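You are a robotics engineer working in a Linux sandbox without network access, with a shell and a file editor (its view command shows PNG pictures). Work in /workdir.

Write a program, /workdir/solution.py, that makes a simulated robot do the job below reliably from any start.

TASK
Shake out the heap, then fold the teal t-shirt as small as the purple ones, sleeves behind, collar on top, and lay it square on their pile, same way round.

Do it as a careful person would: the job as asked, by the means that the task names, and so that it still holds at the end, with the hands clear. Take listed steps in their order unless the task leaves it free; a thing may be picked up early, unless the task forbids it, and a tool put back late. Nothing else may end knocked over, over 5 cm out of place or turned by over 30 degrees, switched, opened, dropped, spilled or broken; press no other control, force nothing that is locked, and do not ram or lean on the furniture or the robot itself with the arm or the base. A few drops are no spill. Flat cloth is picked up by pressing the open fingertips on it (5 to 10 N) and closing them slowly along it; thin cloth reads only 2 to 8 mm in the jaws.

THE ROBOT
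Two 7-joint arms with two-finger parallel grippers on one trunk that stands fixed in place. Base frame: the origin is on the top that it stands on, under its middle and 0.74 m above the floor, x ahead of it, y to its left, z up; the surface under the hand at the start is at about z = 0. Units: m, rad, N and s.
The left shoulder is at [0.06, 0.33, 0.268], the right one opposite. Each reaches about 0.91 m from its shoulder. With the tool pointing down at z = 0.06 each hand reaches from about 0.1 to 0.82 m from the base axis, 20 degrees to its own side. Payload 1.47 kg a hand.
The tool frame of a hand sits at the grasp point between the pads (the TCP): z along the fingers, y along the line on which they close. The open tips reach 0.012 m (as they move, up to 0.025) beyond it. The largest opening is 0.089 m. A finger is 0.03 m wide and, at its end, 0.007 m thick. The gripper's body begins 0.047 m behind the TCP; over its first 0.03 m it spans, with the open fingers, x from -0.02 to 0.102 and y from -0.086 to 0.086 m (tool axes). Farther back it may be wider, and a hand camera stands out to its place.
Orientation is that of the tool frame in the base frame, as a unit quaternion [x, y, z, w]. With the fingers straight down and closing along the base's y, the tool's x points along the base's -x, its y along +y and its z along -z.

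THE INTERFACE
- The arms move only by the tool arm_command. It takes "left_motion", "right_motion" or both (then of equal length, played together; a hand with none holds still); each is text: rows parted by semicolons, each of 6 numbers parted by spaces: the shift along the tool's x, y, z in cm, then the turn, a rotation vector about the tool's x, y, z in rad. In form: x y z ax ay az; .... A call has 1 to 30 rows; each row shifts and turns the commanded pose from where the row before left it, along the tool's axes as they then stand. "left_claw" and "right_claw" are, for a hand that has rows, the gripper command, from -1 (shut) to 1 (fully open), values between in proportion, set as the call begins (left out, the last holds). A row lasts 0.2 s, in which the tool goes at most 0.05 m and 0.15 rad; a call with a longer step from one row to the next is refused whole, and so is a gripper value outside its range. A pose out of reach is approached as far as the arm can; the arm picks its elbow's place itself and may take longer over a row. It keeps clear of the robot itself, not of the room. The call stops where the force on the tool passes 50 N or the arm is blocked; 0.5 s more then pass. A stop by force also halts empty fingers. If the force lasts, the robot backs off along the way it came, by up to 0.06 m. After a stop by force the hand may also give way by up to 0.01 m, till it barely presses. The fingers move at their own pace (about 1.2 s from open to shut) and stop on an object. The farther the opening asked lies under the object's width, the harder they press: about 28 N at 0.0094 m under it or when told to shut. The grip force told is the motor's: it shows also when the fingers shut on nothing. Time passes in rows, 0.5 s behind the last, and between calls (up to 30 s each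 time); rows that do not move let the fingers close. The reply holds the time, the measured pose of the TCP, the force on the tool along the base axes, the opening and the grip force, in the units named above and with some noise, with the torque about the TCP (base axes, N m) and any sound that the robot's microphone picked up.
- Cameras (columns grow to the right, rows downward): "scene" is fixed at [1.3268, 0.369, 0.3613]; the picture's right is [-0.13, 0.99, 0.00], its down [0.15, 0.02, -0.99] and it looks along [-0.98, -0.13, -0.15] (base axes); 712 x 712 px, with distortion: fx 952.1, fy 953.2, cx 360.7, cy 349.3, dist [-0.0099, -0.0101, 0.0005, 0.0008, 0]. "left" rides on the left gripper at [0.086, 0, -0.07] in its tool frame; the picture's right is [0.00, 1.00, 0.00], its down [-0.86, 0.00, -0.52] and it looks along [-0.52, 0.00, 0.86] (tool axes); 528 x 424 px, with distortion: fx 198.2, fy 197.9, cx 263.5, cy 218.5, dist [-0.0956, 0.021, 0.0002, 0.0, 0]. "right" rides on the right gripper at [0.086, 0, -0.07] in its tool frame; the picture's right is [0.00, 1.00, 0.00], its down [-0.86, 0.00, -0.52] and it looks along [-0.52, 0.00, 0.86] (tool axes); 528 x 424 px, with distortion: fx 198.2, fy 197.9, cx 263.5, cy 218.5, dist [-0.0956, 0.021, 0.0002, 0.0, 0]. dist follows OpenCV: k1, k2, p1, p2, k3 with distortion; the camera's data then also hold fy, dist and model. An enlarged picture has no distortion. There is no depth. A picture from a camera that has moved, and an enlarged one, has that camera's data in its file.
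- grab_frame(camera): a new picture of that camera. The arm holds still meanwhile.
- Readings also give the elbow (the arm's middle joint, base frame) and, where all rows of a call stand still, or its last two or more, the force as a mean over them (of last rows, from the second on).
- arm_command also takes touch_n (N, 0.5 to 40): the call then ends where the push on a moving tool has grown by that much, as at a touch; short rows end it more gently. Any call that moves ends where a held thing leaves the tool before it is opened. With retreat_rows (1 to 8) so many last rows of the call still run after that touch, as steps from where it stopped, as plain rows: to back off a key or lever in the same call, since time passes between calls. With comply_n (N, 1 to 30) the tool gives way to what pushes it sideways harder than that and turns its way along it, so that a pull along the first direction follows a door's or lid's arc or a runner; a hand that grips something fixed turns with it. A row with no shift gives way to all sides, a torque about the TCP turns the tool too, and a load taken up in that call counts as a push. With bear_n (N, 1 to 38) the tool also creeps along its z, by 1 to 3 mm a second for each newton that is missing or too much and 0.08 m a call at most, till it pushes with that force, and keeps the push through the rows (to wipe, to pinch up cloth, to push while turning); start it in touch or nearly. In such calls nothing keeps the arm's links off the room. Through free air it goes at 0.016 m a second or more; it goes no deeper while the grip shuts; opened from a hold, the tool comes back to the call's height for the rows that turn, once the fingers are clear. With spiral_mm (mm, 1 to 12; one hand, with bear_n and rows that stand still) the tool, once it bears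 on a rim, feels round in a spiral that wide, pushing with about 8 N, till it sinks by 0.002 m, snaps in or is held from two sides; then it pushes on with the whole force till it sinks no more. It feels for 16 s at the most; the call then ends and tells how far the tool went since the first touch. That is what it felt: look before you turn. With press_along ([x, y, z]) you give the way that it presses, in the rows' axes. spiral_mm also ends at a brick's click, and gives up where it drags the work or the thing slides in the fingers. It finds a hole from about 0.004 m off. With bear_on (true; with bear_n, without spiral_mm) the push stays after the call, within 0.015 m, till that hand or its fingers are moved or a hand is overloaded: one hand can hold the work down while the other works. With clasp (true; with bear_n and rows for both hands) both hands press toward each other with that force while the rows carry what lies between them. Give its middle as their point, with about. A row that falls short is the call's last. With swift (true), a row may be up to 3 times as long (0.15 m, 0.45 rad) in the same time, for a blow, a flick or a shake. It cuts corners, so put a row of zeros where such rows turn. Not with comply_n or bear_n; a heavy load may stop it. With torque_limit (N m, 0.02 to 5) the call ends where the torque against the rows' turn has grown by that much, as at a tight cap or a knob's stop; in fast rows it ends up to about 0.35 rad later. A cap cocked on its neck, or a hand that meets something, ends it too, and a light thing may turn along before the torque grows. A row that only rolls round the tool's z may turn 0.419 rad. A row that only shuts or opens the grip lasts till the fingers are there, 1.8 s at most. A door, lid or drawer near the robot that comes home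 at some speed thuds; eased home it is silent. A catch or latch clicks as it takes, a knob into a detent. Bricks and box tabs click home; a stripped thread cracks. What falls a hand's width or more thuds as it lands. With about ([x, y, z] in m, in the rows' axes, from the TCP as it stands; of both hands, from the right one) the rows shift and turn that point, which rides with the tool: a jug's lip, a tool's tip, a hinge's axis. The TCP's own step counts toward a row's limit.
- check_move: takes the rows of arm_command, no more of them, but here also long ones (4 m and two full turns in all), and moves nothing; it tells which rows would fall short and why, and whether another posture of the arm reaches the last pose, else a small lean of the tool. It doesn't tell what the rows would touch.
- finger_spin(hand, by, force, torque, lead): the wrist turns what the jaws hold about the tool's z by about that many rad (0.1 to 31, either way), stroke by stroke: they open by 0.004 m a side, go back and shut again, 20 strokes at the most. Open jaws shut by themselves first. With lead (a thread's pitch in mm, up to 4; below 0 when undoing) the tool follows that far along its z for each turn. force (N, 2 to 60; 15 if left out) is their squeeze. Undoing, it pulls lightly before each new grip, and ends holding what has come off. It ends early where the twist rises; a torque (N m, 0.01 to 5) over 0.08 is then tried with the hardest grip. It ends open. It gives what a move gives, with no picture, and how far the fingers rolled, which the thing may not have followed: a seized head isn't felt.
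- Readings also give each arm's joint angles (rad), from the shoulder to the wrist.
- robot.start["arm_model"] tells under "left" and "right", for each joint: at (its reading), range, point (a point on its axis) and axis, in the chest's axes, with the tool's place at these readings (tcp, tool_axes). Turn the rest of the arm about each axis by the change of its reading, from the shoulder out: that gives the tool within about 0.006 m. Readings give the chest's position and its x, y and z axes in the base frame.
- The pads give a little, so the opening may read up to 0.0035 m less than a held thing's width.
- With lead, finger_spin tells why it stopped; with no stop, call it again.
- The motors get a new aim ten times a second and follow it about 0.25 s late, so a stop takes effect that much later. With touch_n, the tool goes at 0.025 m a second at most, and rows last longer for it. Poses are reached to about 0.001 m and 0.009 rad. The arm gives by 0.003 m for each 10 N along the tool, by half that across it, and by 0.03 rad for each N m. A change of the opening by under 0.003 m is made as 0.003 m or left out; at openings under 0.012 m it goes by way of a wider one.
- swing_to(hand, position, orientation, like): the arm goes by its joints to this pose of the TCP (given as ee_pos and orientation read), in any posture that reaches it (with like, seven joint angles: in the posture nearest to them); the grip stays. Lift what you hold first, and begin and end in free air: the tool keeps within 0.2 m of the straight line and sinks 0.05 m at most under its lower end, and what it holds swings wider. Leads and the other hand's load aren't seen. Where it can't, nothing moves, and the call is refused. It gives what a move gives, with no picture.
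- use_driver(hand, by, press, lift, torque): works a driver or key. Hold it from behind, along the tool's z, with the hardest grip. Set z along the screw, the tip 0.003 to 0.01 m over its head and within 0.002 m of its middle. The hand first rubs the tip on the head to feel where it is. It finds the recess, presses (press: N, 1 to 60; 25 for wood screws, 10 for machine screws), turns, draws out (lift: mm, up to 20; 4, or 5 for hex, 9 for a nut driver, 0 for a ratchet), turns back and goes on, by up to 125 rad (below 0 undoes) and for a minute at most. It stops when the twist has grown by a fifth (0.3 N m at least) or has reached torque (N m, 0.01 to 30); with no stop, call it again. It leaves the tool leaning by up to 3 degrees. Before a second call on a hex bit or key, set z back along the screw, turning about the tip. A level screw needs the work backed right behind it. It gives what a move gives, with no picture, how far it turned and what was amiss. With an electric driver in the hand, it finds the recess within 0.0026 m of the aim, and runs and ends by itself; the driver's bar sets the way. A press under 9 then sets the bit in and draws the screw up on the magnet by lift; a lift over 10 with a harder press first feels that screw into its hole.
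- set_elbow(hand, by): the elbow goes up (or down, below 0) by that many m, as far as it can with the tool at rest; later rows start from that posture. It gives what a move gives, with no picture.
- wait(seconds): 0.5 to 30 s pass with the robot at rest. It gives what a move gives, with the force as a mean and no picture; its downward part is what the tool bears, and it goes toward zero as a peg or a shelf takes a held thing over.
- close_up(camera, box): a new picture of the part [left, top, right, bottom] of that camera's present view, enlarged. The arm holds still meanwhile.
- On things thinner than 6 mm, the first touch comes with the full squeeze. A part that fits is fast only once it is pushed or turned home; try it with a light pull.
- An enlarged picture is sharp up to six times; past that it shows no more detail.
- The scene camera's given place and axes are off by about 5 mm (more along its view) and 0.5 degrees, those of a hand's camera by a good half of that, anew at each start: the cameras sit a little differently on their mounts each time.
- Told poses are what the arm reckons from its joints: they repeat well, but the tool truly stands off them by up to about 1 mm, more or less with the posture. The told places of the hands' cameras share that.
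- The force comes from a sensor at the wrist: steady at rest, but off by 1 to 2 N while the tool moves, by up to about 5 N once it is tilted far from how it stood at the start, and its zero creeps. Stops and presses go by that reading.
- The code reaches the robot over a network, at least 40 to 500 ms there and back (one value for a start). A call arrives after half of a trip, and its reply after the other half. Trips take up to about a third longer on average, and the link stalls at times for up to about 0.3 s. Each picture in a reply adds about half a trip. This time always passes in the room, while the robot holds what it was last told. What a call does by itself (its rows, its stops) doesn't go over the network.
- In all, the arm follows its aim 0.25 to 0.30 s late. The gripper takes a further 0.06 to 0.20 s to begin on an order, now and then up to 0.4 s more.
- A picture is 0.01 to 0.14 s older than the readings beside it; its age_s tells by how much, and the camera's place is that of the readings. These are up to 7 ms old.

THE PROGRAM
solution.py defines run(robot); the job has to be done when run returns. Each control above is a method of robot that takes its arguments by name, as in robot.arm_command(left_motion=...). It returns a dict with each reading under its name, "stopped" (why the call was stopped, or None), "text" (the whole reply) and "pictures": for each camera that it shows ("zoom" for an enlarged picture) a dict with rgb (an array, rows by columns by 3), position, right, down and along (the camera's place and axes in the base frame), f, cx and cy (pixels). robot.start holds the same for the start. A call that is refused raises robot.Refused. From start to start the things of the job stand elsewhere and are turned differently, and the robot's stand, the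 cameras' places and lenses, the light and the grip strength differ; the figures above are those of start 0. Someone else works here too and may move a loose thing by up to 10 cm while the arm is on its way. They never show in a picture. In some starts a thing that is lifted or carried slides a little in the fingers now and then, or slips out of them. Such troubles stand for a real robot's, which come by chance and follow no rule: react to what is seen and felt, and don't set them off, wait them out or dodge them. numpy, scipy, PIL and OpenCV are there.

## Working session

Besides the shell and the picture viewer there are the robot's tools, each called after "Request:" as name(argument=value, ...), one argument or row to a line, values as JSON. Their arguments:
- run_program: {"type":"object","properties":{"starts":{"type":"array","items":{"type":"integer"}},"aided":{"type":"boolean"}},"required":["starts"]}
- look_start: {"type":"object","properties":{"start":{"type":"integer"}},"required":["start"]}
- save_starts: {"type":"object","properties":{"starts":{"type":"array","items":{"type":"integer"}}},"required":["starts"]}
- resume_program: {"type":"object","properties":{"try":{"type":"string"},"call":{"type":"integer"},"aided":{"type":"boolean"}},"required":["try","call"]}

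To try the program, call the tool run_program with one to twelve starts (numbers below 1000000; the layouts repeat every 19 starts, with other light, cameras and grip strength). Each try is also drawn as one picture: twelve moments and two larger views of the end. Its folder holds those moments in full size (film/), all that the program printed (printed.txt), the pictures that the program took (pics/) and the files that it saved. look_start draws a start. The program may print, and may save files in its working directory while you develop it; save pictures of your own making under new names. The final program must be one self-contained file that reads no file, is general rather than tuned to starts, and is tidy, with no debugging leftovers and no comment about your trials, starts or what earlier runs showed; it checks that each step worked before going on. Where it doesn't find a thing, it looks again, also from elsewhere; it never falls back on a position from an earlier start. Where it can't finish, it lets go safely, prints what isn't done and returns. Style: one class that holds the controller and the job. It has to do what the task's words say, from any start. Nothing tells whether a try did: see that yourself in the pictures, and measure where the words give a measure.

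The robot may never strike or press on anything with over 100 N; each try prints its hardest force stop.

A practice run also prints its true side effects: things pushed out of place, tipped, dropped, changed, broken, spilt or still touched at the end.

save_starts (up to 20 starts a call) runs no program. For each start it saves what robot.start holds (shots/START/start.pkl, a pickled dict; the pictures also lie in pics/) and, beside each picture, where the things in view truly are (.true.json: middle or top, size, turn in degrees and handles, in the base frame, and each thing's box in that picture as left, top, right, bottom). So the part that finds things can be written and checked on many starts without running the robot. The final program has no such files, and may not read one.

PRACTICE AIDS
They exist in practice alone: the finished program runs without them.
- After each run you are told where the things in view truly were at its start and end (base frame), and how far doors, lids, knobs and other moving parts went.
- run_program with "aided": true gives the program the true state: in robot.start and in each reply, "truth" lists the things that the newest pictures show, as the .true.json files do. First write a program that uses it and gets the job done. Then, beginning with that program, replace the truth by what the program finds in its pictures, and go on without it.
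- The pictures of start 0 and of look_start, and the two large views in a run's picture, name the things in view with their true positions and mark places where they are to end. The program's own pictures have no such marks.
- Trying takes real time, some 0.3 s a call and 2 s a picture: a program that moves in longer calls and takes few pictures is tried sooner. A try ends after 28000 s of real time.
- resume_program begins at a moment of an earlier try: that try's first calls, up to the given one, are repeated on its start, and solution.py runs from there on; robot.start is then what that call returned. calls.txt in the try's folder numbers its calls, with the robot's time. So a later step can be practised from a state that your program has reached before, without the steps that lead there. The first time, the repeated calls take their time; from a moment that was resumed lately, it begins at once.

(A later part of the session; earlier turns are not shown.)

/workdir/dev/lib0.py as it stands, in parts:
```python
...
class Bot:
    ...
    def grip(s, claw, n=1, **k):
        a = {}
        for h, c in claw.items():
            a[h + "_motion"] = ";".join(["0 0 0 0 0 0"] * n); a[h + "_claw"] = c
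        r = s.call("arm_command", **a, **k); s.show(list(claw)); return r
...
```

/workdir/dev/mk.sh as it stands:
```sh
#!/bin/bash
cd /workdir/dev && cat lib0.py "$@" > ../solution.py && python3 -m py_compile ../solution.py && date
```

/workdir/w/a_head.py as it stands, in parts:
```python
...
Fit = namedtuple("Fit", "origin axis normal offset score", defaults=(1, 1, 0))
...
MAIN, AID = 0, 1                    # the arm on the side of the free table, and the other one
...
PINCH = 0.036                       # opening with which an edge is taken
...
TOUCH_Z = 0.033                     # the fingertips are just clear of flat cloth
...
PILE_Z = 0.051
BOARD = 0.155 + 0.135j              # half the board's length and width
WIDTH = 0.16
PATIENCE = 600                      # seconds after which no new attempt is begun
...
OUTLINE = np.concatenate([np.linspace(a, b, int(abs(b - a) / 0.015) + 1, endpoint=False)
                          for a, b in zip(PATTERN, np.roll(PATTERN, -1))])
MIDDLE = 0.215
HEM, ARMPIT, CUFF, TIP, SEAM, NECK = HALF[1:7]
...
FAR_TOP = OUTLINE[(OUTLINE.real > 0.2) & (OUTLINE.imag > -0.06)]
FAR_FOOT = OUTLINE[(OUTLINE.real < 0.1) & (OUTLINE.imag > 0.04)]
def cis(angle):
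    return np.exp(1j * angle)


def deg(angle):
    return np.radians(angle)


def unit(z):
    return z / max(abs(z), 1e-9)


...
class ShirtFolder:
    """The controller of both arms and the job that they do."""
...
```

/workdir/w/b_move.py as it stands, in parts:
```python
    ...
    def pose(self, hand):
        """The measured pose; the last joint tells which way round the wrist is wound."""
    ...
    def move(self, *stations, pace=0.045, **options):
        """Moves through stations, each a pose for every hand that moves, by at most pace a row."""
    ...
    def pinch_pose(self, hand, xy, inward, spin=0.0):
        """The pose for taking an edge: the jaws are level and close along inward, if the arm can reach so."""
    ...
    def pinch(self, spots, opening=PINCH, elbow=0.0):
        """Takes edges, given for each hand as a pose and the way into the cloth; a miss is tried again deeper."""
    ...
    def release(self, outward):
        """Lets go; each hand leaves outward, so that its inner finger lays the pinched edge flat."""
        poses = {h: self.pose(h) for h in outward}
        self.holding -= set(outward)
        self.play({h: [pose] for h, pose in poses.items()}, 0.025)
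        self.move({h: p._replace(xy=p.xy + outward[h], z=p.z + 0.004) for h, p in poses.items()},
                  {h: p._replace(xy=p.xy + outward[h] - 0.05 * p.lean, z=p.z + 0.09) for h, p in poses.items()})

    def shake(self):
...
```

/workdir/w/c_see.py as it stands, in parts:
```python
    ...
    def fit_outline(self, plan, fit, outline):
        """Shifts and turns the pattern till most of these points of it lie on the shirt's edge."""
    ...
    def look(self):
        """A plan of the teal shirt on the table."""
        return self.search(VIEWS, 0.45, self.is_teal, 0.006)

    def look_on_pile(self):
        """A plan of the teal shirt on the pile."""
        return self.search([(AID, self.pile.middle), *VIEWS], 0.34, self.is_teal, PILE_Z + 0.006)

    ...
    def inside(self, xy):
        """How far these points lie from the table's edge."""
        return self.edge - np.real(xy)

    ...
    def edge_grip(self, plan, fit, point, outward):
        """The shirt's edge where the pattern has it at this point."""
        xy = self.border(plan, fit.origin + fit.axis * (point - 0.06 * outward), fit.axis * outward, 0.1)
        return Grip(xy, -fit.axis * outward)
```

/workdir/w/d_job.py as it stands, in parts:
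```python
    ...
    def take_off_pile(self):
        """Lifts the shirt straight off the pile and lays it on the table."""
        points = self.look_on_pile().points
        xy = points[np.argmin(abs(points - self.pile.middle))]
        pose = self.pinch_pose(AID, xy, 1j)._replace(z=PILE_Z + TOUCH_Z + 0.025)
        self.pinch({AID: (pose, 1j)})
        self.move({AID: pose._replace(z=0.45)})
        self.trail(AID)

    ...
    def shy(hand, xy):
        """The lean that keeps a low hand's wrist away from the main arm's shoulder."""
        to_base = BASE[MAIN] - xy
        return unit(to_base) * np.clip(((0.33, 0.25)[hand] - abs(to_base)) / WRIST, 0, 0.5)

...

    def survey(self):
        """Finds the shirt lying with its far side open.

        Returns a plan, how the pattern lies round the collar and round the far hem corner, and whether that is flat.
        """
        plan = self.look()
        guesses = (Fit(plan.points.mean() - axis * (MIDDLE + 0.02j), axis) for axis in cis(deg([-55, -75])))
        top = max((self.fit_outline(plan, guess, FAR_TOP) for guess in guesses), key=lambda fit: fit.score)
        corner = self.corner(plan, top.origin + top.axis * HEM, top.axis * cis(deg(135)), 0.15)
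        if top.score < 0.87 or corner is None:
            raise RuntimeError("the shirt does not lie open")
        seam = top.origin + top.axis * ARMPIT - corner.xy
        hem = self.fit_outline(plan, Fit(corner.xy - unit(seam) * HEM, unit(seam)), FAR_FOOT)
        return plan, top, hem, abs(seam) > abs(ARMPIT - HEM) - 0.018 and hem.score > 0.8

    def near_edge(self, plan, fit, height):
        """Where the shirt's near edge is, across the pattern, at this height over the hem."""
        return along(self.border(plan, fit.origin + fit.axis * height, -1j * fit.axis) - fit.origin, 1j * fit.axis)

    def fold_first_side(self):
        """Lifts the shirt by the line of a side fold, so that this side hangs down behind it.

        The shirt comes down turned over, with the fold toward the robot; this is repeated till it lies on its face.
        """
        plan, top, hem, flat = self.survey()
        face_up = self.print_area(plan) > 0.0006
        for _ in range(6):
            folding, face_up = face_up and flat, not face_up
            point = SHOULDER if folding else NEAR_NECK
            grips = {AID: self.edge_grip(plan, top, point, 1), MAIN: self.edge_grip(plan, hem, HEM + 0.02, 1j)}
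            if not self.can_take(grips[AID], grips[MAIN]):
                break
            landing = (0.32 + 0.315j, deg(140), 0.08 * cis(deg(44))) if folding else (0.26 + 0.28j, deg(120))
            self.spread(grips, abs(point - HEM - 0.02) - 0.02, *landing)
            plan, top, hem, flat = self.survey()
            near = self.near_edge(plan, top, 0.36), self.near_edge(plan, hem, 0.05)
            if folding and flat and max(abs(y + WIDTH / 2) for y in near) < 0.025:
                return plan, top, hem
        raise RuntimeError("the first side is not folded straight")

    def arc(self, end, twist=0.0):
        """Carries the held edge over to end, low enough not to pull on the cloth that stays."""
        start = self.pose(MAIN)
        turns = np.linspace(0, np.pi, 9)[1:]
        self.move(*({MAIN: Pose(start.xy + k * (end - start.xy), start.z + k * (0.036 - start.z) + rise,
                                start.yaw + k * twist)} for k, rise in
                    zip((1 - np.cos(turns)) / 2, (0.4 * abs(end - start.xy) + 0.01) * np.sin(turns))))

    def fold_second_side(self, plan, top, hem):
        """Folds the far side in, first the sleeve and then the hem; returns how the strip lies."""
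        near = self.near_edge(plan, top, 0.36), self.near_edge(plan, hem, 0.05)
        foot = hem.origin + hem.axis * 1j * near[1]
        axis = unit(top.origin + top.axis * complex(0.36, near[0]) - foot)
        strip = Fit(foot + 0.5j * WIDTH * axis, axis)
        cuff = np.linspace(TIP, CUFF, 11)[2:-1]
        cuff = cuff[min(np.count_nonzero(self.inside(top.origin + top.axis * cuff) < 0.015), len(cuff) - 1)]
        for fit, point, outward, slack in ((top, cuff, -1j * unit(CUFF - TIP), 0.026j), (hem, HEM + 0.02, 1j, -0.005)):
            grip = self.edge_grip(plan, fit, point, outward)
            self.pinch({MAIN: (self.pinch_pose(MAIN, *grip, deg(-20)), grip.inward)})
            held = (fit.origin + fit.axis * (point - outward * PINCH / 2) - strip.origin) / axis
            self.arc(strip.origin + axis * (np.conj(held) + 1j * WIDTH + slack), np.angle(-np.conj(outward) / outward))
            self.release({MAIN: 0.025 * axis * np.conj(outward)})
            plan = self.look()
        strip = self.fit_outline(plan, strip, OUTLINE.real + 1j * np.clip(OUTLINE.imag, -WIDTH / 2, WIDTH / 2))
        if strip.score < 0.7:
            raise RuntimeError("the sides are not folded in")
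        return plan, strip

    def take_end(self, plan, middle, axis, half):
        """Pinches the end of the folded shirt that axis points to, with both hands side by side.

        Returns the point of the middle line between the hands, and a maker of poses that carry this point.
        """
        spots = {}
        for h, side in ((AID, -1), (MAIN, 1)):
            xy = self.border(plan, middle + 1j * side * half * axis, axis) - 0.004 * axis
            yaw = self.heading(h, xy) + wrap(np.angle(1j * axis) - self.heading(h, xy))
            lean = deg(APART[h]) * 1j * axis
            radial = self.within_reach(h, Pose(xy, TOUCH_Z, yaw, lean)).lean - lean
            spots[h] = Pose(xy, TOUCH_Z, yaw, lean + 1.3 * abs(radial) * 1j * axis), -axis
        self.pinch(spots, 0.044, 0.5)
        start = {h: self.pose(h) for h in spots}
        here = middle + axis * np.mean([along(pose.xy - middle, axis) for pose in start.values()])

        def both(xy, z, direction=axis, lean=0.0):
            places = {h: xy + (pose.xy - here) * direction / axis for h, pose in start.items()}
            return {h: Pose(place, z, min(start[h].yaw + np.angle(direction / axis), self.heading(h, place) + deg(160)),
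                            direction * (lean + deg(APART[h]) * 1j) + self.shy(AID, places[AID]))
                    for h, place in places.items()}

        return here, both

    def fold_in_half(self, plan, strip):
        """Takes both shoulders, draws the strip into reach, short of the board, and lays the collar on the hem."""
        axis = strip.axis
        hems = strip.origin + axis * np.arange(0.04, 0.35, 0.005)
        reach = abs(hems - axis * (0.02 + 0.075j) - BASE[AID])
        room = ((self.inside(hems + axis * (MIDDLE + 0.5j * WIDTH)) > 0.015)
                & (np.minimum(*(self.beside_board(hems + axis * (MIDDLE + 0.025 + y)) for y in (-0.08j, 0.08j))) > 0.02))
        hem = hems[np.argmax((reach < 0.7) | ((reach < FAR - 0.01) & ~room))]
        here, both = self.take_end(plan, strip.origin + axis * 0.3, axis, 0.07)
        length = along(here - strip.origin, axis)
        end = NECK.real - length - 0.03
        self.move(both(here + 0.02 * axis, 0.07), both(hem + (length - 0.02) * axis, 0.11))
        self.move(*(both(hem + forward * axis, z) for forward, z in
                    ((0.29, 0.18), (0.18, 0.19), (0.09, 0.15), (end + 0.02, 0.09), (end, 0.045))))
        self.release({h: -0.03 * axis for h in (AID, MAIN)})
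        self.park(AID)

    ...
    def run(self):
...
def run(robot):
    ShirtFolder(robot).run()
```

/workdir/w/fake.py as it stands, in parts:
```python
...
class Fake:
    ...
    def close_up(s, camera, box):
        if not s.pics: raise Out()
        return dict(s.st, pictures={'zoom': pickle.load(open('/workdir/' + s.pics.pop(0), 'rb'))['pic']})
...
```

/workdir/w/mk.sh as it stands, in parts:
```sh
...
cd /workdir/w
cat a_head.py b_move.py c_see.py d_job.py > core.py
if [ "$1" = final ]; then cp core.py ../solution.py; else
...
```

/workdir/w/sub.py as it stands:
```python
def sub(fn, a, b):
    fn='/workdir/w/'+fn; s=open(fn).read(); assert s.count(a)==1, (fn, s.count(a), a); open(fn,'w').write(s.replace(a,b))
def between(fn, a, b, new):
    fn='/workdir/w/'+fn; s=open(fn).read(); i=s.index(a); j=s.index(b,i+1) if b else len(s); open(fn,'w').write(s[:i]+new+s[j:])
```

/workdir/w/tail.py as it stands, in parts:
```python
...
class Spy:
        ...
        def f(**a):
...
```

View /workdir/tmp/a.jpg

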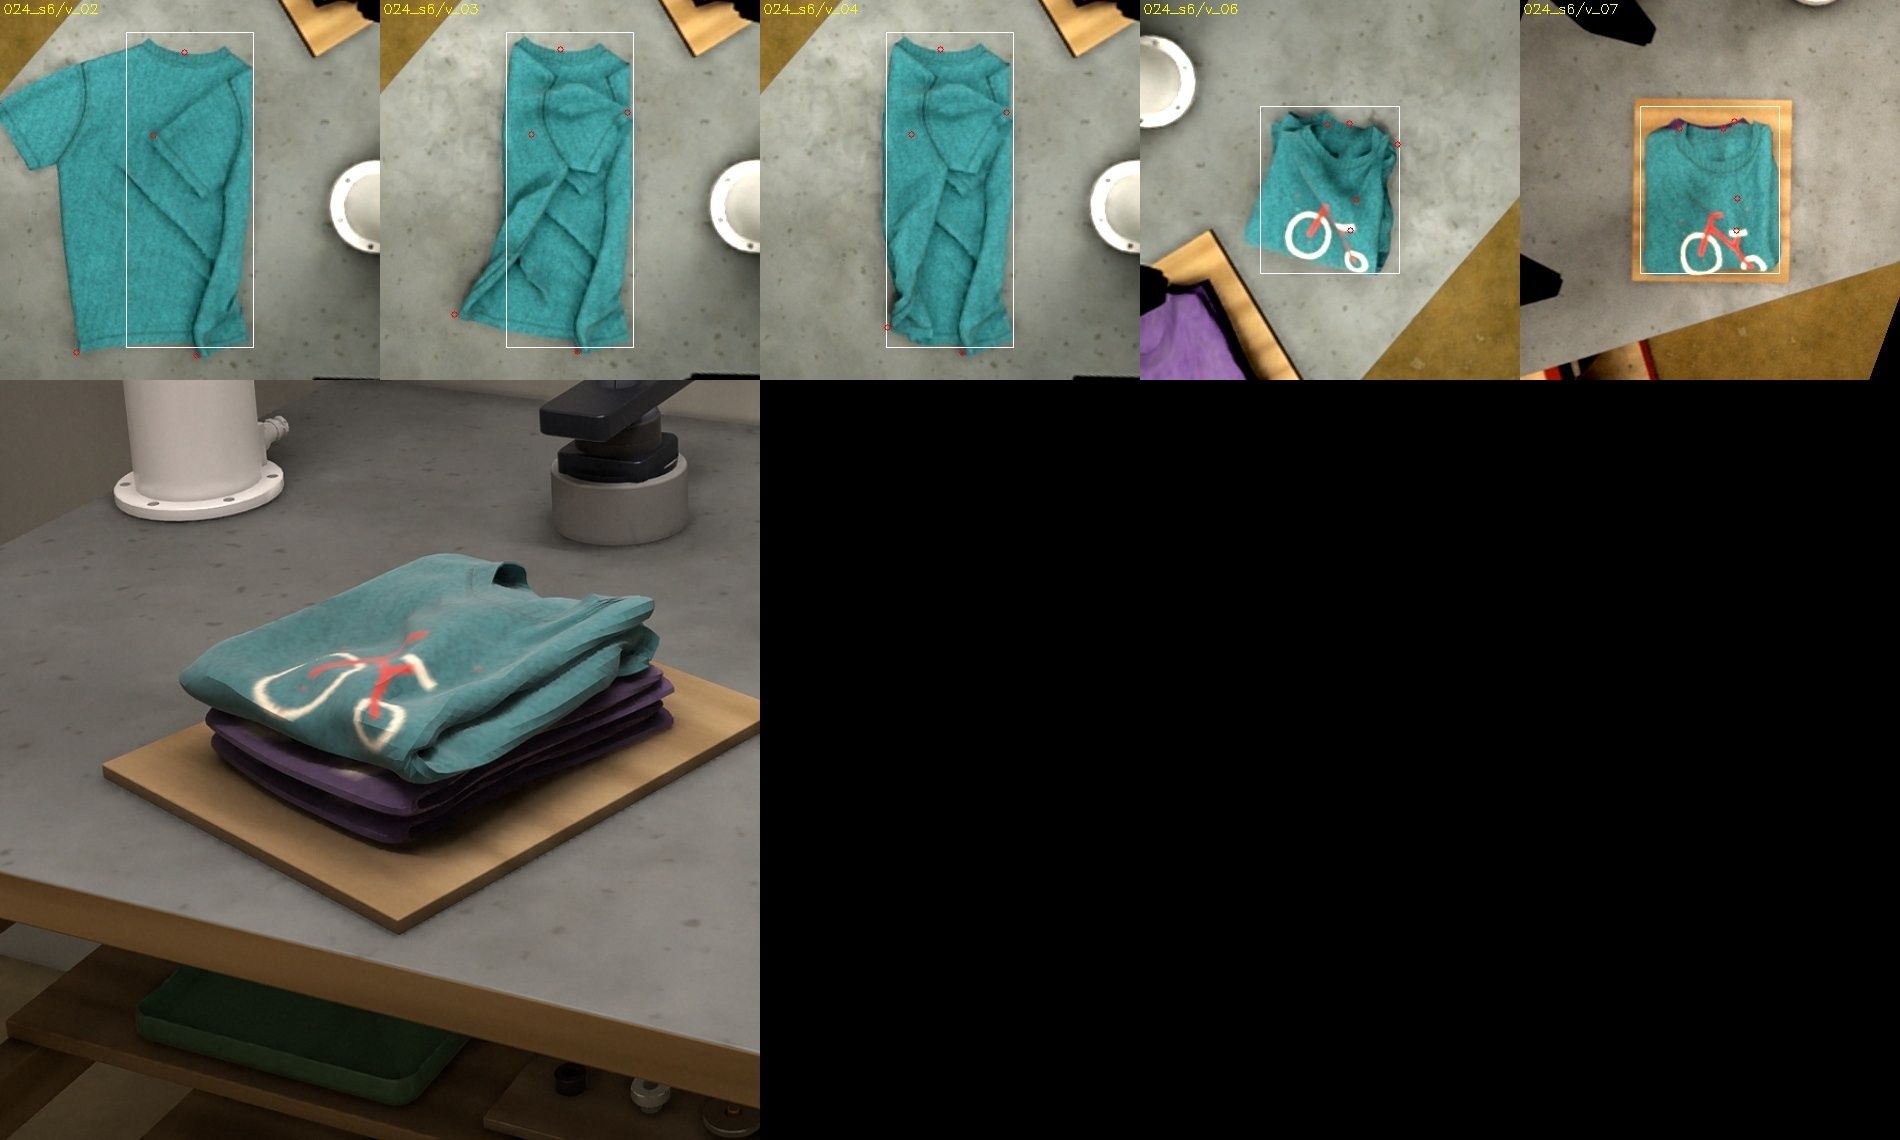

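```bash
cd /workdir/w && grep -o "top_z': [0-9.]*" ../runs/024_start6/log.txt | tail -4; python3 - <<'E'
from sub import *
sub('a_head.py','WIDTH = 0.16','WIDTH = 0.164')
between('d_job.py','    def survey(self):','    def near_edge','''    def fit_hem(self, plan, fit, toward):
        """How the pattern lies round the far hem corner, with the side seam running from there toward a point."""
        corner = self.corner(plan, fit.origin + fit.axis * HEM, fit.axis * cis(deg(135)), 0.15)
        if corner is None:
            raise RuntimeError("the hem is not where it belongs")
        return Fit(corner.xy - unit(toward - corner.xy) * HEM, unit(toward - corner.xy))

    def survey(self):
        """Finds the shirt lying with its far side open.

        Returns a plan, how the pattern lies round the collar and round the far hem corner, and whether that is flat.
        """
        plan = self.look()
        guesses = (Fit(plan.points.mean() - axis * (MIDDLE + 0.02j), axis) for axis in cis(deg([-55, -75])))
        top = max((self.fit_outline(plan, guess, FAR_TOP) for guess in guesses), key=lambda fit: fit.score)
        if top.score < 0.87:
            raise RuntimeError("the shirt does not lie open")
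        armpit = top.origin + top.axis * ARMPIT
        hem = self.fit_hem(plan, top, armpit)
        missing = abs(ARMPIT - HEM) - abs(armpit - hem.origin - hem.axis * HEM)
        hem = self.fit_outline(plan, hem, FAR_FOOT)
        return plan, top, hem, missing < 0.018 and hem.score > 0.8

''')
sub('d_job.py','if folding and flat and max(abs(y + WIDTH / 2) for y in near) < 0.025:','if folding and flat and abs(near[0] + WIDTH / 2) < 0.02 and abs(near[1] + WIDTH / 2) < 0.025:')
sub('d_job.py','0.08 * cis(deg(44))','0.09 * cis(deg(44))')
between('d_job.py','    def fold_second_side','    def take_end','''    def turn_in(self, grip, end, outward):
        """Folds an edge over to end, where it is to point outward."""
        self.pinch({MAIN: (self.pinch_pose(MAIN, *grip, deg(-20)), grip.inward)})
        self.arc(end, np.angle(outward / grip.inward))
        self.release({MAIN: 0.025 * outward})

    def fold_second_side(self, plan, top, hem):
        """Folds the far side in, first the sleeve and then the hem; returns how the strip lies."""
        near = self.near_edge(plan, top, 0.36), self.near_edge(plan, hem, 0.05)
        foot = hem.origin + hem.axis * 1j * near[1]
        axis = unit(top.origin + top.axis * complex(0.36, near[0]) - foot)
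        width = 0.75 * WIDTH - near[0] / 2
        crease = foot + 1j * width * axis

        def mirrored(fit, point):
            return crease + axis * np.conj((fit.origin + fit.axis * point - crease) / axis)

        cuff, outward = np.linspace(TIP, CUFF, 11)[2:-1], -1j * unit(CUFF - TIP)
        cuff = cuff[min(np.count_nonzero(self.inside(top.origin + top.axis * cuff) < 0.015), len(cuff) - 1)]
        self.turn_in(self.edge_grip(plan, top, cuff, outward),
                     mirrored(top, cuff - outward * PINCH / 2) + 0.026j * axis, axis * np.conj(outward))
        plan = self.look()
        moved = self.fit_hem(plan, hem, crease + axis * (ARMPIT.real - 0.02j))
        self.turn_in(self.edge_grip(plan, moved, HEM + 0.02, 1j),
                     mirrored(hem, HEM + 0.015 - 0.5j * PINCH) + 0.005j * axis, -1j * axis)
        plan = self.look()
        strip = self.fit_outline(plan, Fit(foot + 0.5j * width * axis, axis),
                                 OUTLINE.real + 1j * np.clip(OUTLINE.imag, -WIDTH / 2, WIDTH / 2))
        if strip.score < 0.65:
            raise RuntimeError("the sides are not folded in")
        return plan, strip

''')
sub('d_job.py','end = NECK.real - length - 0.03','end = NECK.real - length - 0.055')
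sub('d_job.py','(MIDDLE + 0.025 + y)','(MIDDLE + 0.012 + y)')
sub('d_job.py','self.shy(AID, places[AID]))','self.shy(AID, places[AID] - 0.025j * direction))')
sub('d_job.py','z=PILE_Z + TOUCH_Z + 0.025','z=PILE_Z + TOUCH_Z + 0.012')
sub('c_see.py','self.is_teal, PILE_Z + 0.006)','self.is_teal, PILE_Z + 0.016)')
sub('b_move.py','''        self.move({h: p._replace(xy=p.xy + outward[h], z=p.z + 0.004) for h, p in poses.items()},
                  {h: p._replace(xy=p.xy + outward[h] - 0.05 * p.lean, z=p.z + 0.09) for h, p in poses.items()})
''','''        with suppress(RuntimeError):            # a hand that is held up goes straight up from there
            self.move({h: p._replace(xy=p.xy + outward[h], z=p.z + 0.004) for h, p in poses.items()})
        poses = {h: self.pose(h) for h in outward}
        self.move({h: p._replace(xy=p.xy - 0.05 * p.lean, z=p.z + 0.085) for h, p in poses.items()})
''')
E
cat > x5.py <<'E'
PATIENCE = 560
_flaws = ShirtFolder.flaws
def _f(self):
    r = _flaws(self)
    self.robot.close_up(camera="scene", box=[0, 380, 360, 640])
    if self.reply["time"] > 330: return np.zeros(4), np.zeros(2), np.zeros(4), 0j
    return r
ShirtFolder.flaws = _f
def main(f): f.run()
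E
./mk.sh x5.py; cd ..; a=runs/023_start6/v_; b=runs/024_start6/v_;  python3 w/fake.py 6 ${a}01.pkl ${a}02.pkl ${a}03.pkl ${a}05.pkl ${a}06.pkl ${a}07.pkl ${b}03.pkl ${b}04.pkl ${b}05.pkl ${b}06.pkl ${b}07.pkl ${b}07.pkl 2>&1 | sed -n '/> fold_second/,$p' | cut -c1-200; grep -A14 "> fold_second" runs/024_start6/log.txt | cut -c1-120;  grep -A12 "PIC v_03" runs/024_start6/log.txt | cut -c1-120
```

```text
top_z': 0.056
top_z': 0.056
top_z': 0.094
top_z': 0.094
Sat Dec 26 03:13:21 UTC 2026
> fold_second_side [plan Fit(O=(0.170,0.686) th=-57 n=0 off=1.000 sc=0.951) Fit(O=(0.130,0.630) th=-43 n=0 off=1.000 sc=1.000)] 
= near_edge -0.100
= near_edge -0.067
> pinch [{0:[(0.529,0.575,0.033 y-27 l0@0) (-0.449,-0.893)]}] 
  #75 t=122.1/2 swi l p=[0.529 0.575 0.133] F=[0. 0. 0.] w=0.0890 e=[0.18 0.39 0.53] q=[-0.5  0.3 -0.   1.9  0.   0.9 -0.9]
  #76 t=123.6/2 arm l p=[0.529 0.575 0.033] F=[0. 0. 0.] w=0.0360 e=[0.22 0.41 0.5 ] q=[-0.5  0.5 -0.   2.   0.   0.7 -0.9]
  #77 t=124.8/2 arm l p=[0.529 0.575 0.033] F=[0. 0. 0.] w=0.0360 e=[0.22 0.41 0.5 ] q=[-0.5  0.5 -0.   2.   0.   0.7 -0.9]
  #78 t=126.5/2 arm l p=[0.521 0.559 0.033] F=[0. 0. 0.] w=0.0030 e=[0.22 0.41 0.51] q=[-0.5  0.4  0.   2.1 -0.   0.6 -0.9]
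  #79 t=130.3/2 arm l p=[0.302 0.383 0.036] F=[0. 0. 0.] w=0.0030 e=[0.02 0.31 0.56] q=[-0.3 -0.3  0.1  3.   0.1  0.4 -1.7]
  #80 t=131.2/2 arm l p=[0.302 0.383 0.036] F=[0. 0. 0.] w=0.0250 e=[0.02 0.31 0.56] q=[-0.3 -0.3  0.1  3.   0.1  0.4 -1.7]
  #81 t=132.0/2 arm l p=[0.278 0.379 0.04 ] F=[0. 0. 0.] w=0.0250 e=[-0.02  0.3   0.55] q=[-0.3 -0.4  0.1  3.1  0.1  0.5 -1.7]
      !!!! [left rows 2 minelbowx -0.15 err 0.000 dq 0.26]
  #82 t=133.1/2 arm l p=[0.278 0.379 0.125] F=[0. 0. 0.] w=0.0250 e=[-0.11  0.28  0.51] q=[-0.3 -0.8  0.1  3.   0.1  1.  -1.7]
  #83 t=135.1/2 swi l p=[0.32 0.5  0.45] F=[0. 0. 0.] w=0.0250 e=[-0.08  0.3   0.53] q=[-0.3 -0.7 -0.2  2.  -0.1  1.6  0.1]
  #84 t=135.9/2 arm l p=[0.32 0.5  0.45] F=[0. 0. 0.] w=0.0890 e=[-0.08  0.3   0.53] q=[-0.3 -0.7 -0.2  2.  -0.1  1.6  0.1]
  #85 PIC v_07 left 
> pinch [{0:[(0.275,0.689,0.033 y113 l0@0) (-0.922,-0.387)]}] 
  #86 t=137.9/2 swi l p=[0.275 0.689 0.133] F=[0. 0. 0.] w=0.0890 e=[0.08 0.37 0.56] q=[-1.  -0.  -0.   2.4 -0.   0.8  0.9]
  #87 t=139.3/2 arm l p=[0.275 0.689 0.033] F=[0. 0. 0.] w=0.0360 e=[0.12 0.43 0.54] q=[-1.   0.2 -0.   2.4 -0.   0.5  0.9]
  #88 t=140.6/2 arm l p=[0.275 0.689 0.033] F=[0. 0. 0.] w=0.0360 e=[0.12 0.43 0.54] q=[-1.   0.2 -0.   2.4 -0.   0.5  0.9]
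  #89 t=142.2/2 arm l p=[0.258 0.682 0.033] F=[0. 0. 0.] w=0.0030 e=[0.11 0.42 0.55] q=[-1.   0.2 -0.   2.5  0.   0.5  0.9]
  #90 t=144.5/2 arm l p=[0.187 0.684 0.036] F=[0. 0. 0.] w=0.0030 e=[0.09 0.4  0.56] q=[-1.1  0.1 -0.1  2.6  0.   0.5  1. ]
  #91 t=145.3/2 arm l p=[0.187 0.684 0.036] F=[0. 0. 0.] w=0.0250 e=[0.09 0.4  0.56] q=[-1.1  0.1 -0.1  2.6  0.   0.5  1. ]
  #92 t=146.2/2 arm l p=[0.167 0.668 0.04 ] F=[0. 0. 0.] w=0.0250 e=[0.08 0.39 0.56] q=[-1.1  0.  -0.1  2.7  0.   0.5  1. ]
  #93 t=147.2/2 arm l p=[0.167 0.668 0.125] F=[0. 0. 0.] w=0.0250 e=[0.05 0.32 0.57] q=[-1.1 -0.2 -0.1  2.6 -0.   0.8  1. ]
  #94 t=149.2/2 swi l p=[0.32 0.5  0.45] F=[0. 0. 0.] w=0.0250 e=[-0.08  0.3   0.53] q=[-0.3 -0.7 -0.2  2.  -0.1  1.6  0.1]
  #95 t=150.1/2 arm l p=[0.32 0.5  0.45] F=[0. 0. 0.] w=0.0890 e=[-0.08  0.3   0.53] q=[-0.3 -0.7 -0.2  2.  -0.1  1.6  0.1]
  #96 PIC v_08 left 
= fit_outline Fit(O=(0.126,0.641) th=-49 n=0 off=1.000 sc=0.908)
> fold_in_half [plan Fit(O=(0.126,0.641) th=-49 n=0 off=1.000 sc=0.908)] 
> pinch [{1:[(0.331,0.300,0.033 y41 l12@41) (-0.657,0.754)] 0:[(0.450,0.377,0.033 y41 l8@-139) (-0.657,0.754)]} 0.044 0.500] 
  #97 t=152.1/2 swi l p=[0.461 0.386 0.133] F=[0. 0. 0.] w=0.0890 e=[0.11 0.34 0.56] q=[ 0.4  0.  -0.6  2.3  0.1  1.   0.5]
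  #98 t=154.1/2 swi r p=[0.315 0.286 0.133] F=[0. 0. 0.] w=0.0250 e=[ 0.14 -0.13  0.47] q=[ 1.2  0.6  0.   1.5 -0.1  0.8  0.6]
  #99 t=155.5/2 arm l p=[0.45  0.377 0.033] F=[0. 0. 0.] w=0.0440 e=[0.17 0.31 0.54] q=[ 0.4  0.2 -0.5  2.4  0.3  0.7  0.3]
  #99 t=155.5/2 arm r p=[0.331 0.3   0.033] F=[0. 0. 0.] w=0.0440 e=[ 0.16 -0.09  0.42] q=[ 1.2  0.8  0.   1.4 -0.2  0.7  0.6]
  #100 t=156.8/2 arm r p=[0.331 0.3   0.033] F=[0. 0. 0.] w=0.0440 e=[ 0.16 -0.09  0.42] q=[ 1.2  0.8  0.   1.4 -0.2  0.7  0.6]
  #101 t=158.4/2 arm r p=[0.316 0.317 0.033] F=[0. 0. 0.] w=0.0030 e=[ 0.15 -0.09  0.41] q=[ 1.2  0.9  0.   1.4 -0.2  0.7  0.6]
  #102 t=159.7/2 arm l p=[0.45  0.377 0.033] F=[0. 0. 0.] w=0.0440 e=[0.17 0.31 0.54] q=[ 0.4  0.2 -0.5  2.4  0.3  0.7  0.3]
  #103 t=161.3/2 arm l p=[0.436 0.393 0.033] F=[0. 0. 0.] w=0.0030 e=[0.17 0.32 0.55] q=[ 0.4  0.2 -0.6  2.5  0.3  0.7  0.3]
  #104 t=163.4/2 arm l p=[0.597 0.208 0.11 ] F=[0. 0. 0.] w=0.0030 e=[0.23 0.25 0.5 ] q=[ 0.5  0.5 -0.4  1.8  0.4  1.   0.7]
  #104 t=163.4/2 arm r p=[0.477 0.132 0.11 ] F=[0. 0. 0.] w=0.0030 e=[ 0.19 -0.19  0.5 ] q=[ 0.8  0.5  0.   1.8 -0.1  0.7  0.2]
  #105 t=166.8/2 arm l p=[0.357 0.483 0.045] F=[0. 0. 0.] w=0.0030 e=[0.19 0.33 0.53] q=[ 0.3  0.3 -0.7  2.3  0.2  1.1  0.1]
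  #105 t=166.8/2 arm r p=[0.238 0.407 0.045] F=[0. 0. 0.] w=0.0030 e=[ 0.16 -0.08  0.39] q=[1.2 1.  0.2 1.3 0.  0.5 0.5]
  #106 t=167.7/2 arm l p=[0.357 0.483 0.045] F=[0. 0. 0.] w=0.0250 e=[0.19 0.33 0.53] q=[ 0.3  0.3 -0.7  2.3  0.2  1.1  0.1]
  #106 t=167.7/2 arm r p=[0.238 0.407 0.045] F=[0. 0. 0.] w=0.0250 e=[ 0.16 -0.08  0.39] q=[1.2 1.  0.2 1.3 0.  0.5 0.5]
  #107 t=168.5/2 arm l p=[0.338 0.505 0.049] F=[0. 0. 0.] w=0.0250 e=[0.19 0.34 0.54] q=[ 0.2  0.3 -0.8  2.3  0.2  1.1  0. ]
  #107 t=168.5/2 arm r p=[0.218 0.429 0.049] F=[0. 0. 0.] w=0.0250 e=[ 0.15 -0.07  0.38] q=[ 1.2  1.   0.2  1.3 -0.   0.4  0.6]
  #108 t=169.6/2 arm l p=[0.358 0.516 0.134] F=[0. 0. 0.] w=0.0250 e=[0.15 0.35 0.55] q=[ 0.3  0.1 -0.8  2.2  0.1  1.3  0.1]
  #108 t=169.6/2 arm r p=[0.219 0.403 0.134] F=[0. 0. 0.] w=0.0250 e=[ 0.14 -0.11  0.44] q=[1.2 0.8 0.2 1.4 0.  0.4 0.6]
  #109 t=171.6/2 swi r p=[ 0.4  -0.1   0.35] F=[0. 0. 0.] w=0.0250 e=[ 0.05 -0.34  0.57] q=[ 0.6 -0.2  0.   1.9  0.   1.4 -0. ]
> lay_on_pile [(0.657,-0.754)] 
  #110 t=173.6/2 swi l p=[0.25 0.75 0.35] F=[0. 0. 0.] w=0.0250 e=[0.07 0.36 0.56] q=[-1.1 -0.1 -0.   1.8 -0.   1.4 -0. ]
  #111 t=175.6/2 swi r p=[0.363 0.066 0.34 ] F=[0. 0. 0.] w=0.0250 e=[ 0.07 -0.31  0.57] q=[ 0.9 -0.1  0.   1.9 -0.   1.1  0. ]
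  #112 t=176.4/2 arm r p=[0.363 0.066 0.34 ] F=[0. 0. 0.] w=0.0890 e=[ 0.07 -0.31  0.57] q=[ 0.9 -0.1  0.   1.9 -0.   1.1  0. ]
  #113 PIC v_09 right 
= packet [(0.366,0.064) (0.955,-0.297) (0.212,0.175) (0.054,-0.004)]
  #114 t=178.4/2 swi r p=[ 0.4  -0.1   0.35] F=[0. 0. 0.] w=0.0890 e=[ 0.05 -0.34  0.57] q=[ 0.6 -0.2  0.   1.9  0.   1.4 -0. ]
  #115 t=180.4/2 swi l p=[0.32 0.5  0.45] F=[0. 0. 0.] w=0.0250 e=[-0.08  0.3   0.53] q=[-0.3 -0.7 -0.2  2.  -0.1  1.6  0.1]
  #116 t=181.3/2 arm l p=[0.32 0.5  0.45] F=[0. 0. 0.] w=0.0890 e=[-0.08  0.3   0.53] q=[-0.3 -0.7 -0.2  2.  -0.1  1.6  0.1]
  #117 PIC v_10 left 
= packet [(0.345,0.377) (0.447,-0.894) (0.203,0.199) (0.049,0.009)]
> pinch [{1:[(0.326,0.259,0.033 y27 l12@27) (-0.447,0.894)] 0:[(0.441,0.343,0.033 y27 l8@-153) (-0.447,0.894)]} 0.044 0.500] 
  #118 t=183.3/2 swi l p=[0.453 0.349 0.133] F=[0. 0. 0.] w=0.0890 e=[0.11 0.34 0.56] q=[ 0.5 -0.  -0.6  2.3  0.   1.   0.4]
  #119 t=185.3/2 swi r p=[0.307 0.25  0.133] F=[0. 0. 0.] w=0.0890 e=[ 0.13 -0.15  0.5 ] q=[ 1.2  0.5  0.   1.7 -0.2  0.8  0.9]
  #120 t=186.7/2 arm l p=[0.441 0.343 0.033] F=[0. 0. 0.] w=0.0440 e=[0.16 0.3  0.55] q=[ 0.5  0.2 -0.5  2.5  0.3  0.7  0.2]
  #120 t=186.7/2 arm r p=[0.326 0.259 0.033] F=[0. 0. 0.] w=0.0440 e=[ 0.15 -0.11  0.45] q=[ 1.2  0.7  0.   1.6 -0.2  0.6  0.9]
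  #121 t=188.0/2 arm r p=[0.326 0.259 0.033] F=[0. 0. 0.] w=0.0440 e=[ 0.15 -0.11  0.45] q=[ 1.2  0.7  0.   1.6 -0.2  0.6  0.9]
  #122 t=189.6/2 arm r p=[0.316 0.279 0.033] F=[0. 0. 0.] w=0.0030 e=[ 0.15 -0.1   0.44] q=[ 1.2  0.8  0.   1.5 -0.2  0.7  0.9]
  #123 t=190.9/2 arm l p=[0.441 0.343 0.033] F=[0. 0. 0.] w=0.0440 e=[0.16 0.3  0.55] q=[ 0.5  0.2 -0.5  2.5  0.3  0.7  0.2]
  #124 t=192.5/2 arm l p=[0.431 0.363 0.033] F=[0. 0. 0.] w=0.0030 e=[0.16 0.31 0.55] q=[ 0.5  0.2 -0.6  2.5  0.2  0.7  0.2]
  #125 t=196.6/2 arm l p=[0.391 0.129 0.34 ] F=[0. 0. 0.] w=0.0030 e=[0.06 0.34 0.57] q=[ 0.6 -0.2 -0.1  1.9  0.1  1.5  1.7]
  #125 t=196.6/2 arm r p=[ 0.372 -0.012  0.34 ] F=[0. 0. 0.] w=0.0030 e=[ 0.05 -0.33  0.57] q=[ 0.6 -0.2  0.   2.   0.3  1.3 -0.7]
  #126 t=198.2/2 arm l p=[0.276 0.165 0.26 ] F=[0. 0. 0.] w=0.0030 e=[-0.01  0.38  0.55] q=[ 0.6 -0.5 -0.1  2.4  0.2  1.5  1.8]
  #126 t=198.2/2 arm r p=[0.258 0.024 0.26 ] F=[0. 0. 0.] w=0.0030 e=[ 0.03 -0.35  0.56] q=[ 0.7 -0.3  0.1  2.3  0.5  1.1 -0.6]
  #127 t=200.5/2 arm l p=[0.47  0.105 0.091] F=[0. 0. 0.] w=0.0030 e=[0.22 0.24 0.51] q=[ 0.6  0.5 -0.2  1.8  0.3  1.3  1.5]
  #127 t=200.5/2 arm r p=[ 0.452 -0.036  0.091] F=[0. 0. 0.] w=0.0030 e=[ 0.19 -0.26  0.52] q=[ 0.5  0.4 -0.   2.   0.5  1.  -1.1]
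  #128 t=201.3/2 arm l p=[0.47  0.105 0.091] F=[0. 0. 0.] w=0.0250 e=[0.22 0.24 0.51] q=[ 0.6  0.5 -0.2  1.8  0.3  1.3  1.5]
  #128 t=201.3/2 arm r p=[ 0.452 -0.036  0.091] F=[0. 0. 0.] w=0.0250 e=[ 0.19 -0.26  0.52] q=[ 0.5  0.4 -0.   2.   0.5  1.  -1.1]
  #129 t=202.2/2 arm l p=[0.494 0.097 0.095] F=[0. 0. 0.] w=0.0250 e=[0.23 0.24 0.49] q=[ 0.5  0.5 -0.2  1.7  0.3  1.3  1.5]
  #129 t=202.2/2 arm r p=[ 0.476 -0.044  0.095] F=[0. 0. 0.] w=0.0250 e=[ 0.2  -0.26  0.52] q=[ 0.5  0.4 -0.1  1.9  0.5  1.  -1.2]
  #130 t=203.2/2 arm l p=[0.515 0.098 0.18 ] F=[0. 0. 0.] w=0.0250 e=[0.23 0.24 0.5 ] q=[ 0.5  0.5 -0.2  1.5  0.2  1.6  1.6]
  #130 t=203.2/2 arm r p=[ 0.491 -0.06   0.18 ] F=[0. 0. 0.] w=0.0250 e=[ 0.19 -0.27  0.53] q=[ 0.5  0.3 -0.1  1.8  0.5  1.3 -1.1]
  #131 t=205.2/2 swi l p=[0.25 0.75 0.35] F=[0. 0. 0.] w=0.0250 e=[0.07 0.36 0.56] q=[-1.1 -0.1 -0.   1.8 -0.   1.4 -0. ]
  #132 t=207.2/2 swi r p=[0.363 0.065 0.34 ] F=[0. 0. 0.] w=0.0250 e=[ 0.07 -0.31  0.57] q=[ 0.9 -0.1  0.   1.9 -0.   1.1  0. ]
  #133 t=208.1/2 arm r p=[0.363 0.065 0.34 ] F=[0. 0. 0.] w=0.0890 e=[ 0.07 -0.31  0.57] q=[ 0.9 -0.1  0.   1.9 -0.   1.1  0. ]
  #134 PIC v_11 right 
= packet [(0.375,0.065) (0.967,-0.253) (0.197,0.182) (0.054,0.005)]
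= flaws [[-0.001 -0.025  0.005 -0.01 ] [-0.026 -0.005] [0.018 0.016 0.014 0.012] (0.011,0.016)]
  #135 PIC v_12 scene 
  #136 t=210.1/2 swi r p=[ 0.4  -0.1   0.35] F=[0. 0. 0.] w=0.0890 e=[ 0.05 -0.34  0.57] q=[ 0.6 -0.2  0.   1.9  0.   1.4 -0. ]
  #137 t=212.1/2 swi l p=[0.32 0.5  0.45] F=[0. 0. 0.] w=0.0250 e=[-0.08  0.3   0.53] q=[-0.3 -0.7 -0.2  2.  -0.1  1.6  0.1]
  #138 t=212.9/2 arm l p=[0.32 0.5  0.45] F=[0. 0. 0.] w=0.0890 e=[-0.08  0.3   0.53] q=[-0.3 -0.7 -0.2  2.  -0.1  1.6  0.1]
out of pictures
> fold_second_side [plan Fit(O=(0.171,0.687) th=-57 n=0 off=1.000 sc=0.951) Fit(O=(0.130,0.630) th=-43 n=0 off=1.000 sc=
= near_edge -0.099
= near_edge -0.067
> pinch [{0:[(0.530,0.575,0.033 y-27 l0@0) (-0.453,-0.892)]}] 
  #8 t=187.1/11 swi l p=[0.53  0.575 0.132] F=[-0.1  0.1 -0.4] w=0.0889 e=[0.18 0.39 0.53] q=[-0.5  0.3 -0.   1.9  0.   
  #9 t=188.5/13 arm l p=[0.531 0.575 0.034] F=[-0.1  0.2  0. ] w=0.0360 e=[0.22 0.41 0.5 ] q=[-0.5  0.5 -0.   2.   0.   
  #10 t=189.8/18 arm l p=[0.531 0.576 0.027] F=[-1.   0.   4.3] w=0.0364 e=[0.23 0.41 0.5 ] q=[-0.5  0.5 -0.   2.   0.  
  #11 t=191.4/28 arm l p=[0.524 0.561 0.027] F=[-0.4  1.6  6. ] w=0.0024 e=[0.22 0.41 0.51] q=[-0.4  0.5 -0.   2.1  0.  
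  #12 t=195.3/50 arm l p=[0.283 0.364 0.034] F=[-0.3  0.8  1.3] w=0.0024 e=[-0.    0.32  0.56] q=[-0.2 -0.4  0.   3.1  0
  #13 t=196.7/61 arm l p=[0.282 0.364 0.033] F=[-0.9  0.3  2.2] w=0.0252 e=[-0.    0.32  0.56] q=[-0.2 -0.4  0.   3.1  0
  #14 t=197.9/69 arm l p=[0.259 0.36  0.124] F=[-0.2  0.5  0.1] w=0.0252 e=[-0.12  0.29  0.5 ] q=[-0.2 -0.8  0.   3.   0
  #15 t=200.7/73 swi l p=[0.32 0.5  0.45] F=[-0.4 -0.1  0. ] w=0.0252 e=[-0.06  0.27  0.53] q=[-0.5 -0.7 -0.   2.  -0.  
  #16 t=202.6/75 arm l p=[0.32 0.5  0.45] F=[-0.3 -0.1 -0.1] w=0.0886 e=[-0.06  0.27  0.53] q=[-0.5 -0.7 -0.   2.  -0.  
  #17 PIC v_03 left {'own_corners': [[0.115, 0.638, 0.018], [0.274, 0.71, 0.004], [0.278, 0.346, 0.015], [0.357, 0.455, 
> pinch [{0:[(0.211,0.688,0.033 y-43 l0@0) (-0.680,-0.733)]}] 
  #17 PIC v_03 left {'own_corners': [[0.115, 0.638, 0.018], [0.274, 0.71, 0.004], [0.278, 0.346, 0.015], [0.357, 0.455, 
> pinch [{0:[(0.211,0.688,0.033 y-43 l0@0) (-0.680,-0.733)]}] 
  #18 t=205.8/79 swi l p=[0.211 0.689 0.133] F=[-0.2  0.5  0. ] w=0.0886 e=[0.06 0.34 0.56] q=[-1.1 -0.1 -0.1  2.5 -0.  
  #19 t=207.2/83 arm l p=[0.211 0.689 0.033] F=[-0.5  0.6  0.4] w=0.0364 e=[0.1  0.41 0.55] q=[-1.1  0.1 -0.1  2.5  0.  
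  #20 t=208.5/89 arm l p=[0.212 0.689 0.027] F=[-0.9 -1.   5. ] w=0.0364 e=[0.1  0.42 0.55] q=[-1.1  0.2 -0.1  2.5  0.  
  #21 t=210.1/98 arm l p=[0.2   0.677 0.027] F=[ 0.  -0.4  8.4] w=0.0046 e=[0.09 0.41 0.55] q=[-1.1  0.1 -0.1  2.6  0.  
  #22 t=212.3/112 arm l p=[0.16  0.662 0.034] F=[0.1 0.2 1.5] w=0.0046 e=[0.08 0.39 0.56] q=[-1.1  0.  -0.1  2.7  0.   0
  #23 t=213.6/119 arm l p=[0.161 0.662 0.033] F=[-0.1  0.3  0. ] w=0.0252 e=[0.08 0.39 0.56] q=[-1.1  0.  -0.1  2.7  0. 
  #24 t=214.8/125 arm l p=[0.141 0.646 0.123] F=[0.  0.6 0.3] w=0.0252 e=[0.03 0.29 0.56] q=[-1.2 -0.3 -0.2  2.7 -0.1  0
  #25 t=217.9/129 swi l p=[0.321 0.5   0.45 ] F=[-0.3  0.   0.1] w=0.0252 e=[-0.06  0.27  0.53] q=[-0.5 -0.7 -0.   2.  -
  #26 t=219.8/132 arm l p=[0.32 0.5  0.45] F=[-0.3  0.   0.1] w=0.0889 e=[-0.06  0.27  0.53] q=[-0.5 -0.7 -0.   2.  -0. 
  #27 PIC v_04 left {'own_corners': [[0.108, 0.635, 0.017], [0.208, 0.676, 0.002], [0.278, 0.347, 0.015], [0.357, 0.455,
= fit_outline Fit(O=(0.126,0.640) th=-49 n=0 off=1.000 sc=0.908)
```

```bash
cd /workdir; ls; ls w; wc -l solution.py w/*.py; cat w/x5.py; cat w/mk.sh
```

```text
__pycache__
dev
pics
runs
shots
solution.py
start0
tmp
w
a_head.py
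b_move.py
c_see.py
core.py
d_job.py
ed1.py
ed2.py
ed3.py
ed4.py
ed5.py
fake.py
ids.py
lg.sh
mk.sh
old018
old021
old022
sub.py
syn.py
tail.py
tfit.py
tout.py
x1.py
x2.py
x3.py
x4.py
x5.py
   899 solution.py
    93 w/a_head.py
   160 w/b_move.py
   239 w/c_see.py
   830 w/core.py
   338 w/d_job.py
   238 w/ed1.py
    10 w/ed2.py
     8 w/ed3.py
     7 w/ed4.py
     8 w/ed5.py
    47 w/fake.py
     1 w/ids.py
     4 w/sub.py
    15 w/syn.py
    54 w/tail.py
    15 w/tfit.py
    16 w/tout.py
     3 w/x1.py
     7 w/x2.py
    11 w/x3.py
     8 w/x4.py
     9 w/x5.py
  3020 total
PATIENCE = 560
_flaws = ShirtFolder.flaws
def _f(self):
    r = _flaws(self)
    self.robot.close_up(camera="scene", box=[0, 380, 360, 640])
    if self.reply["time"] > 330: return np.zeros(4), np.zeros(2), np.zeros(4), 0j
    return r
ShirtFolder.flaws = _f
def main(f): f.run()
#!/bin/bash
# ./mk.sh [exp.py]  -> dev build ; ./mk.sh final -> clean build
cd /workdir/w
cat a_head.py b_move.py c_see.py d_job.py > core.py
if [ "$1" = final ]; then cp core.py ../solution.py; else
cat core.py tail.py $1 > ../solution.py
cat >> ../solution.py <<'EOT'
def run(robot):
    try:
        f = ShirtFolder(Spy(robot)); main(f)
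    except Exception:
        if DRY: raise
        log(traceback.format_exc())
EOT
fi
python3 -m py_compile ../solution.py && date
```

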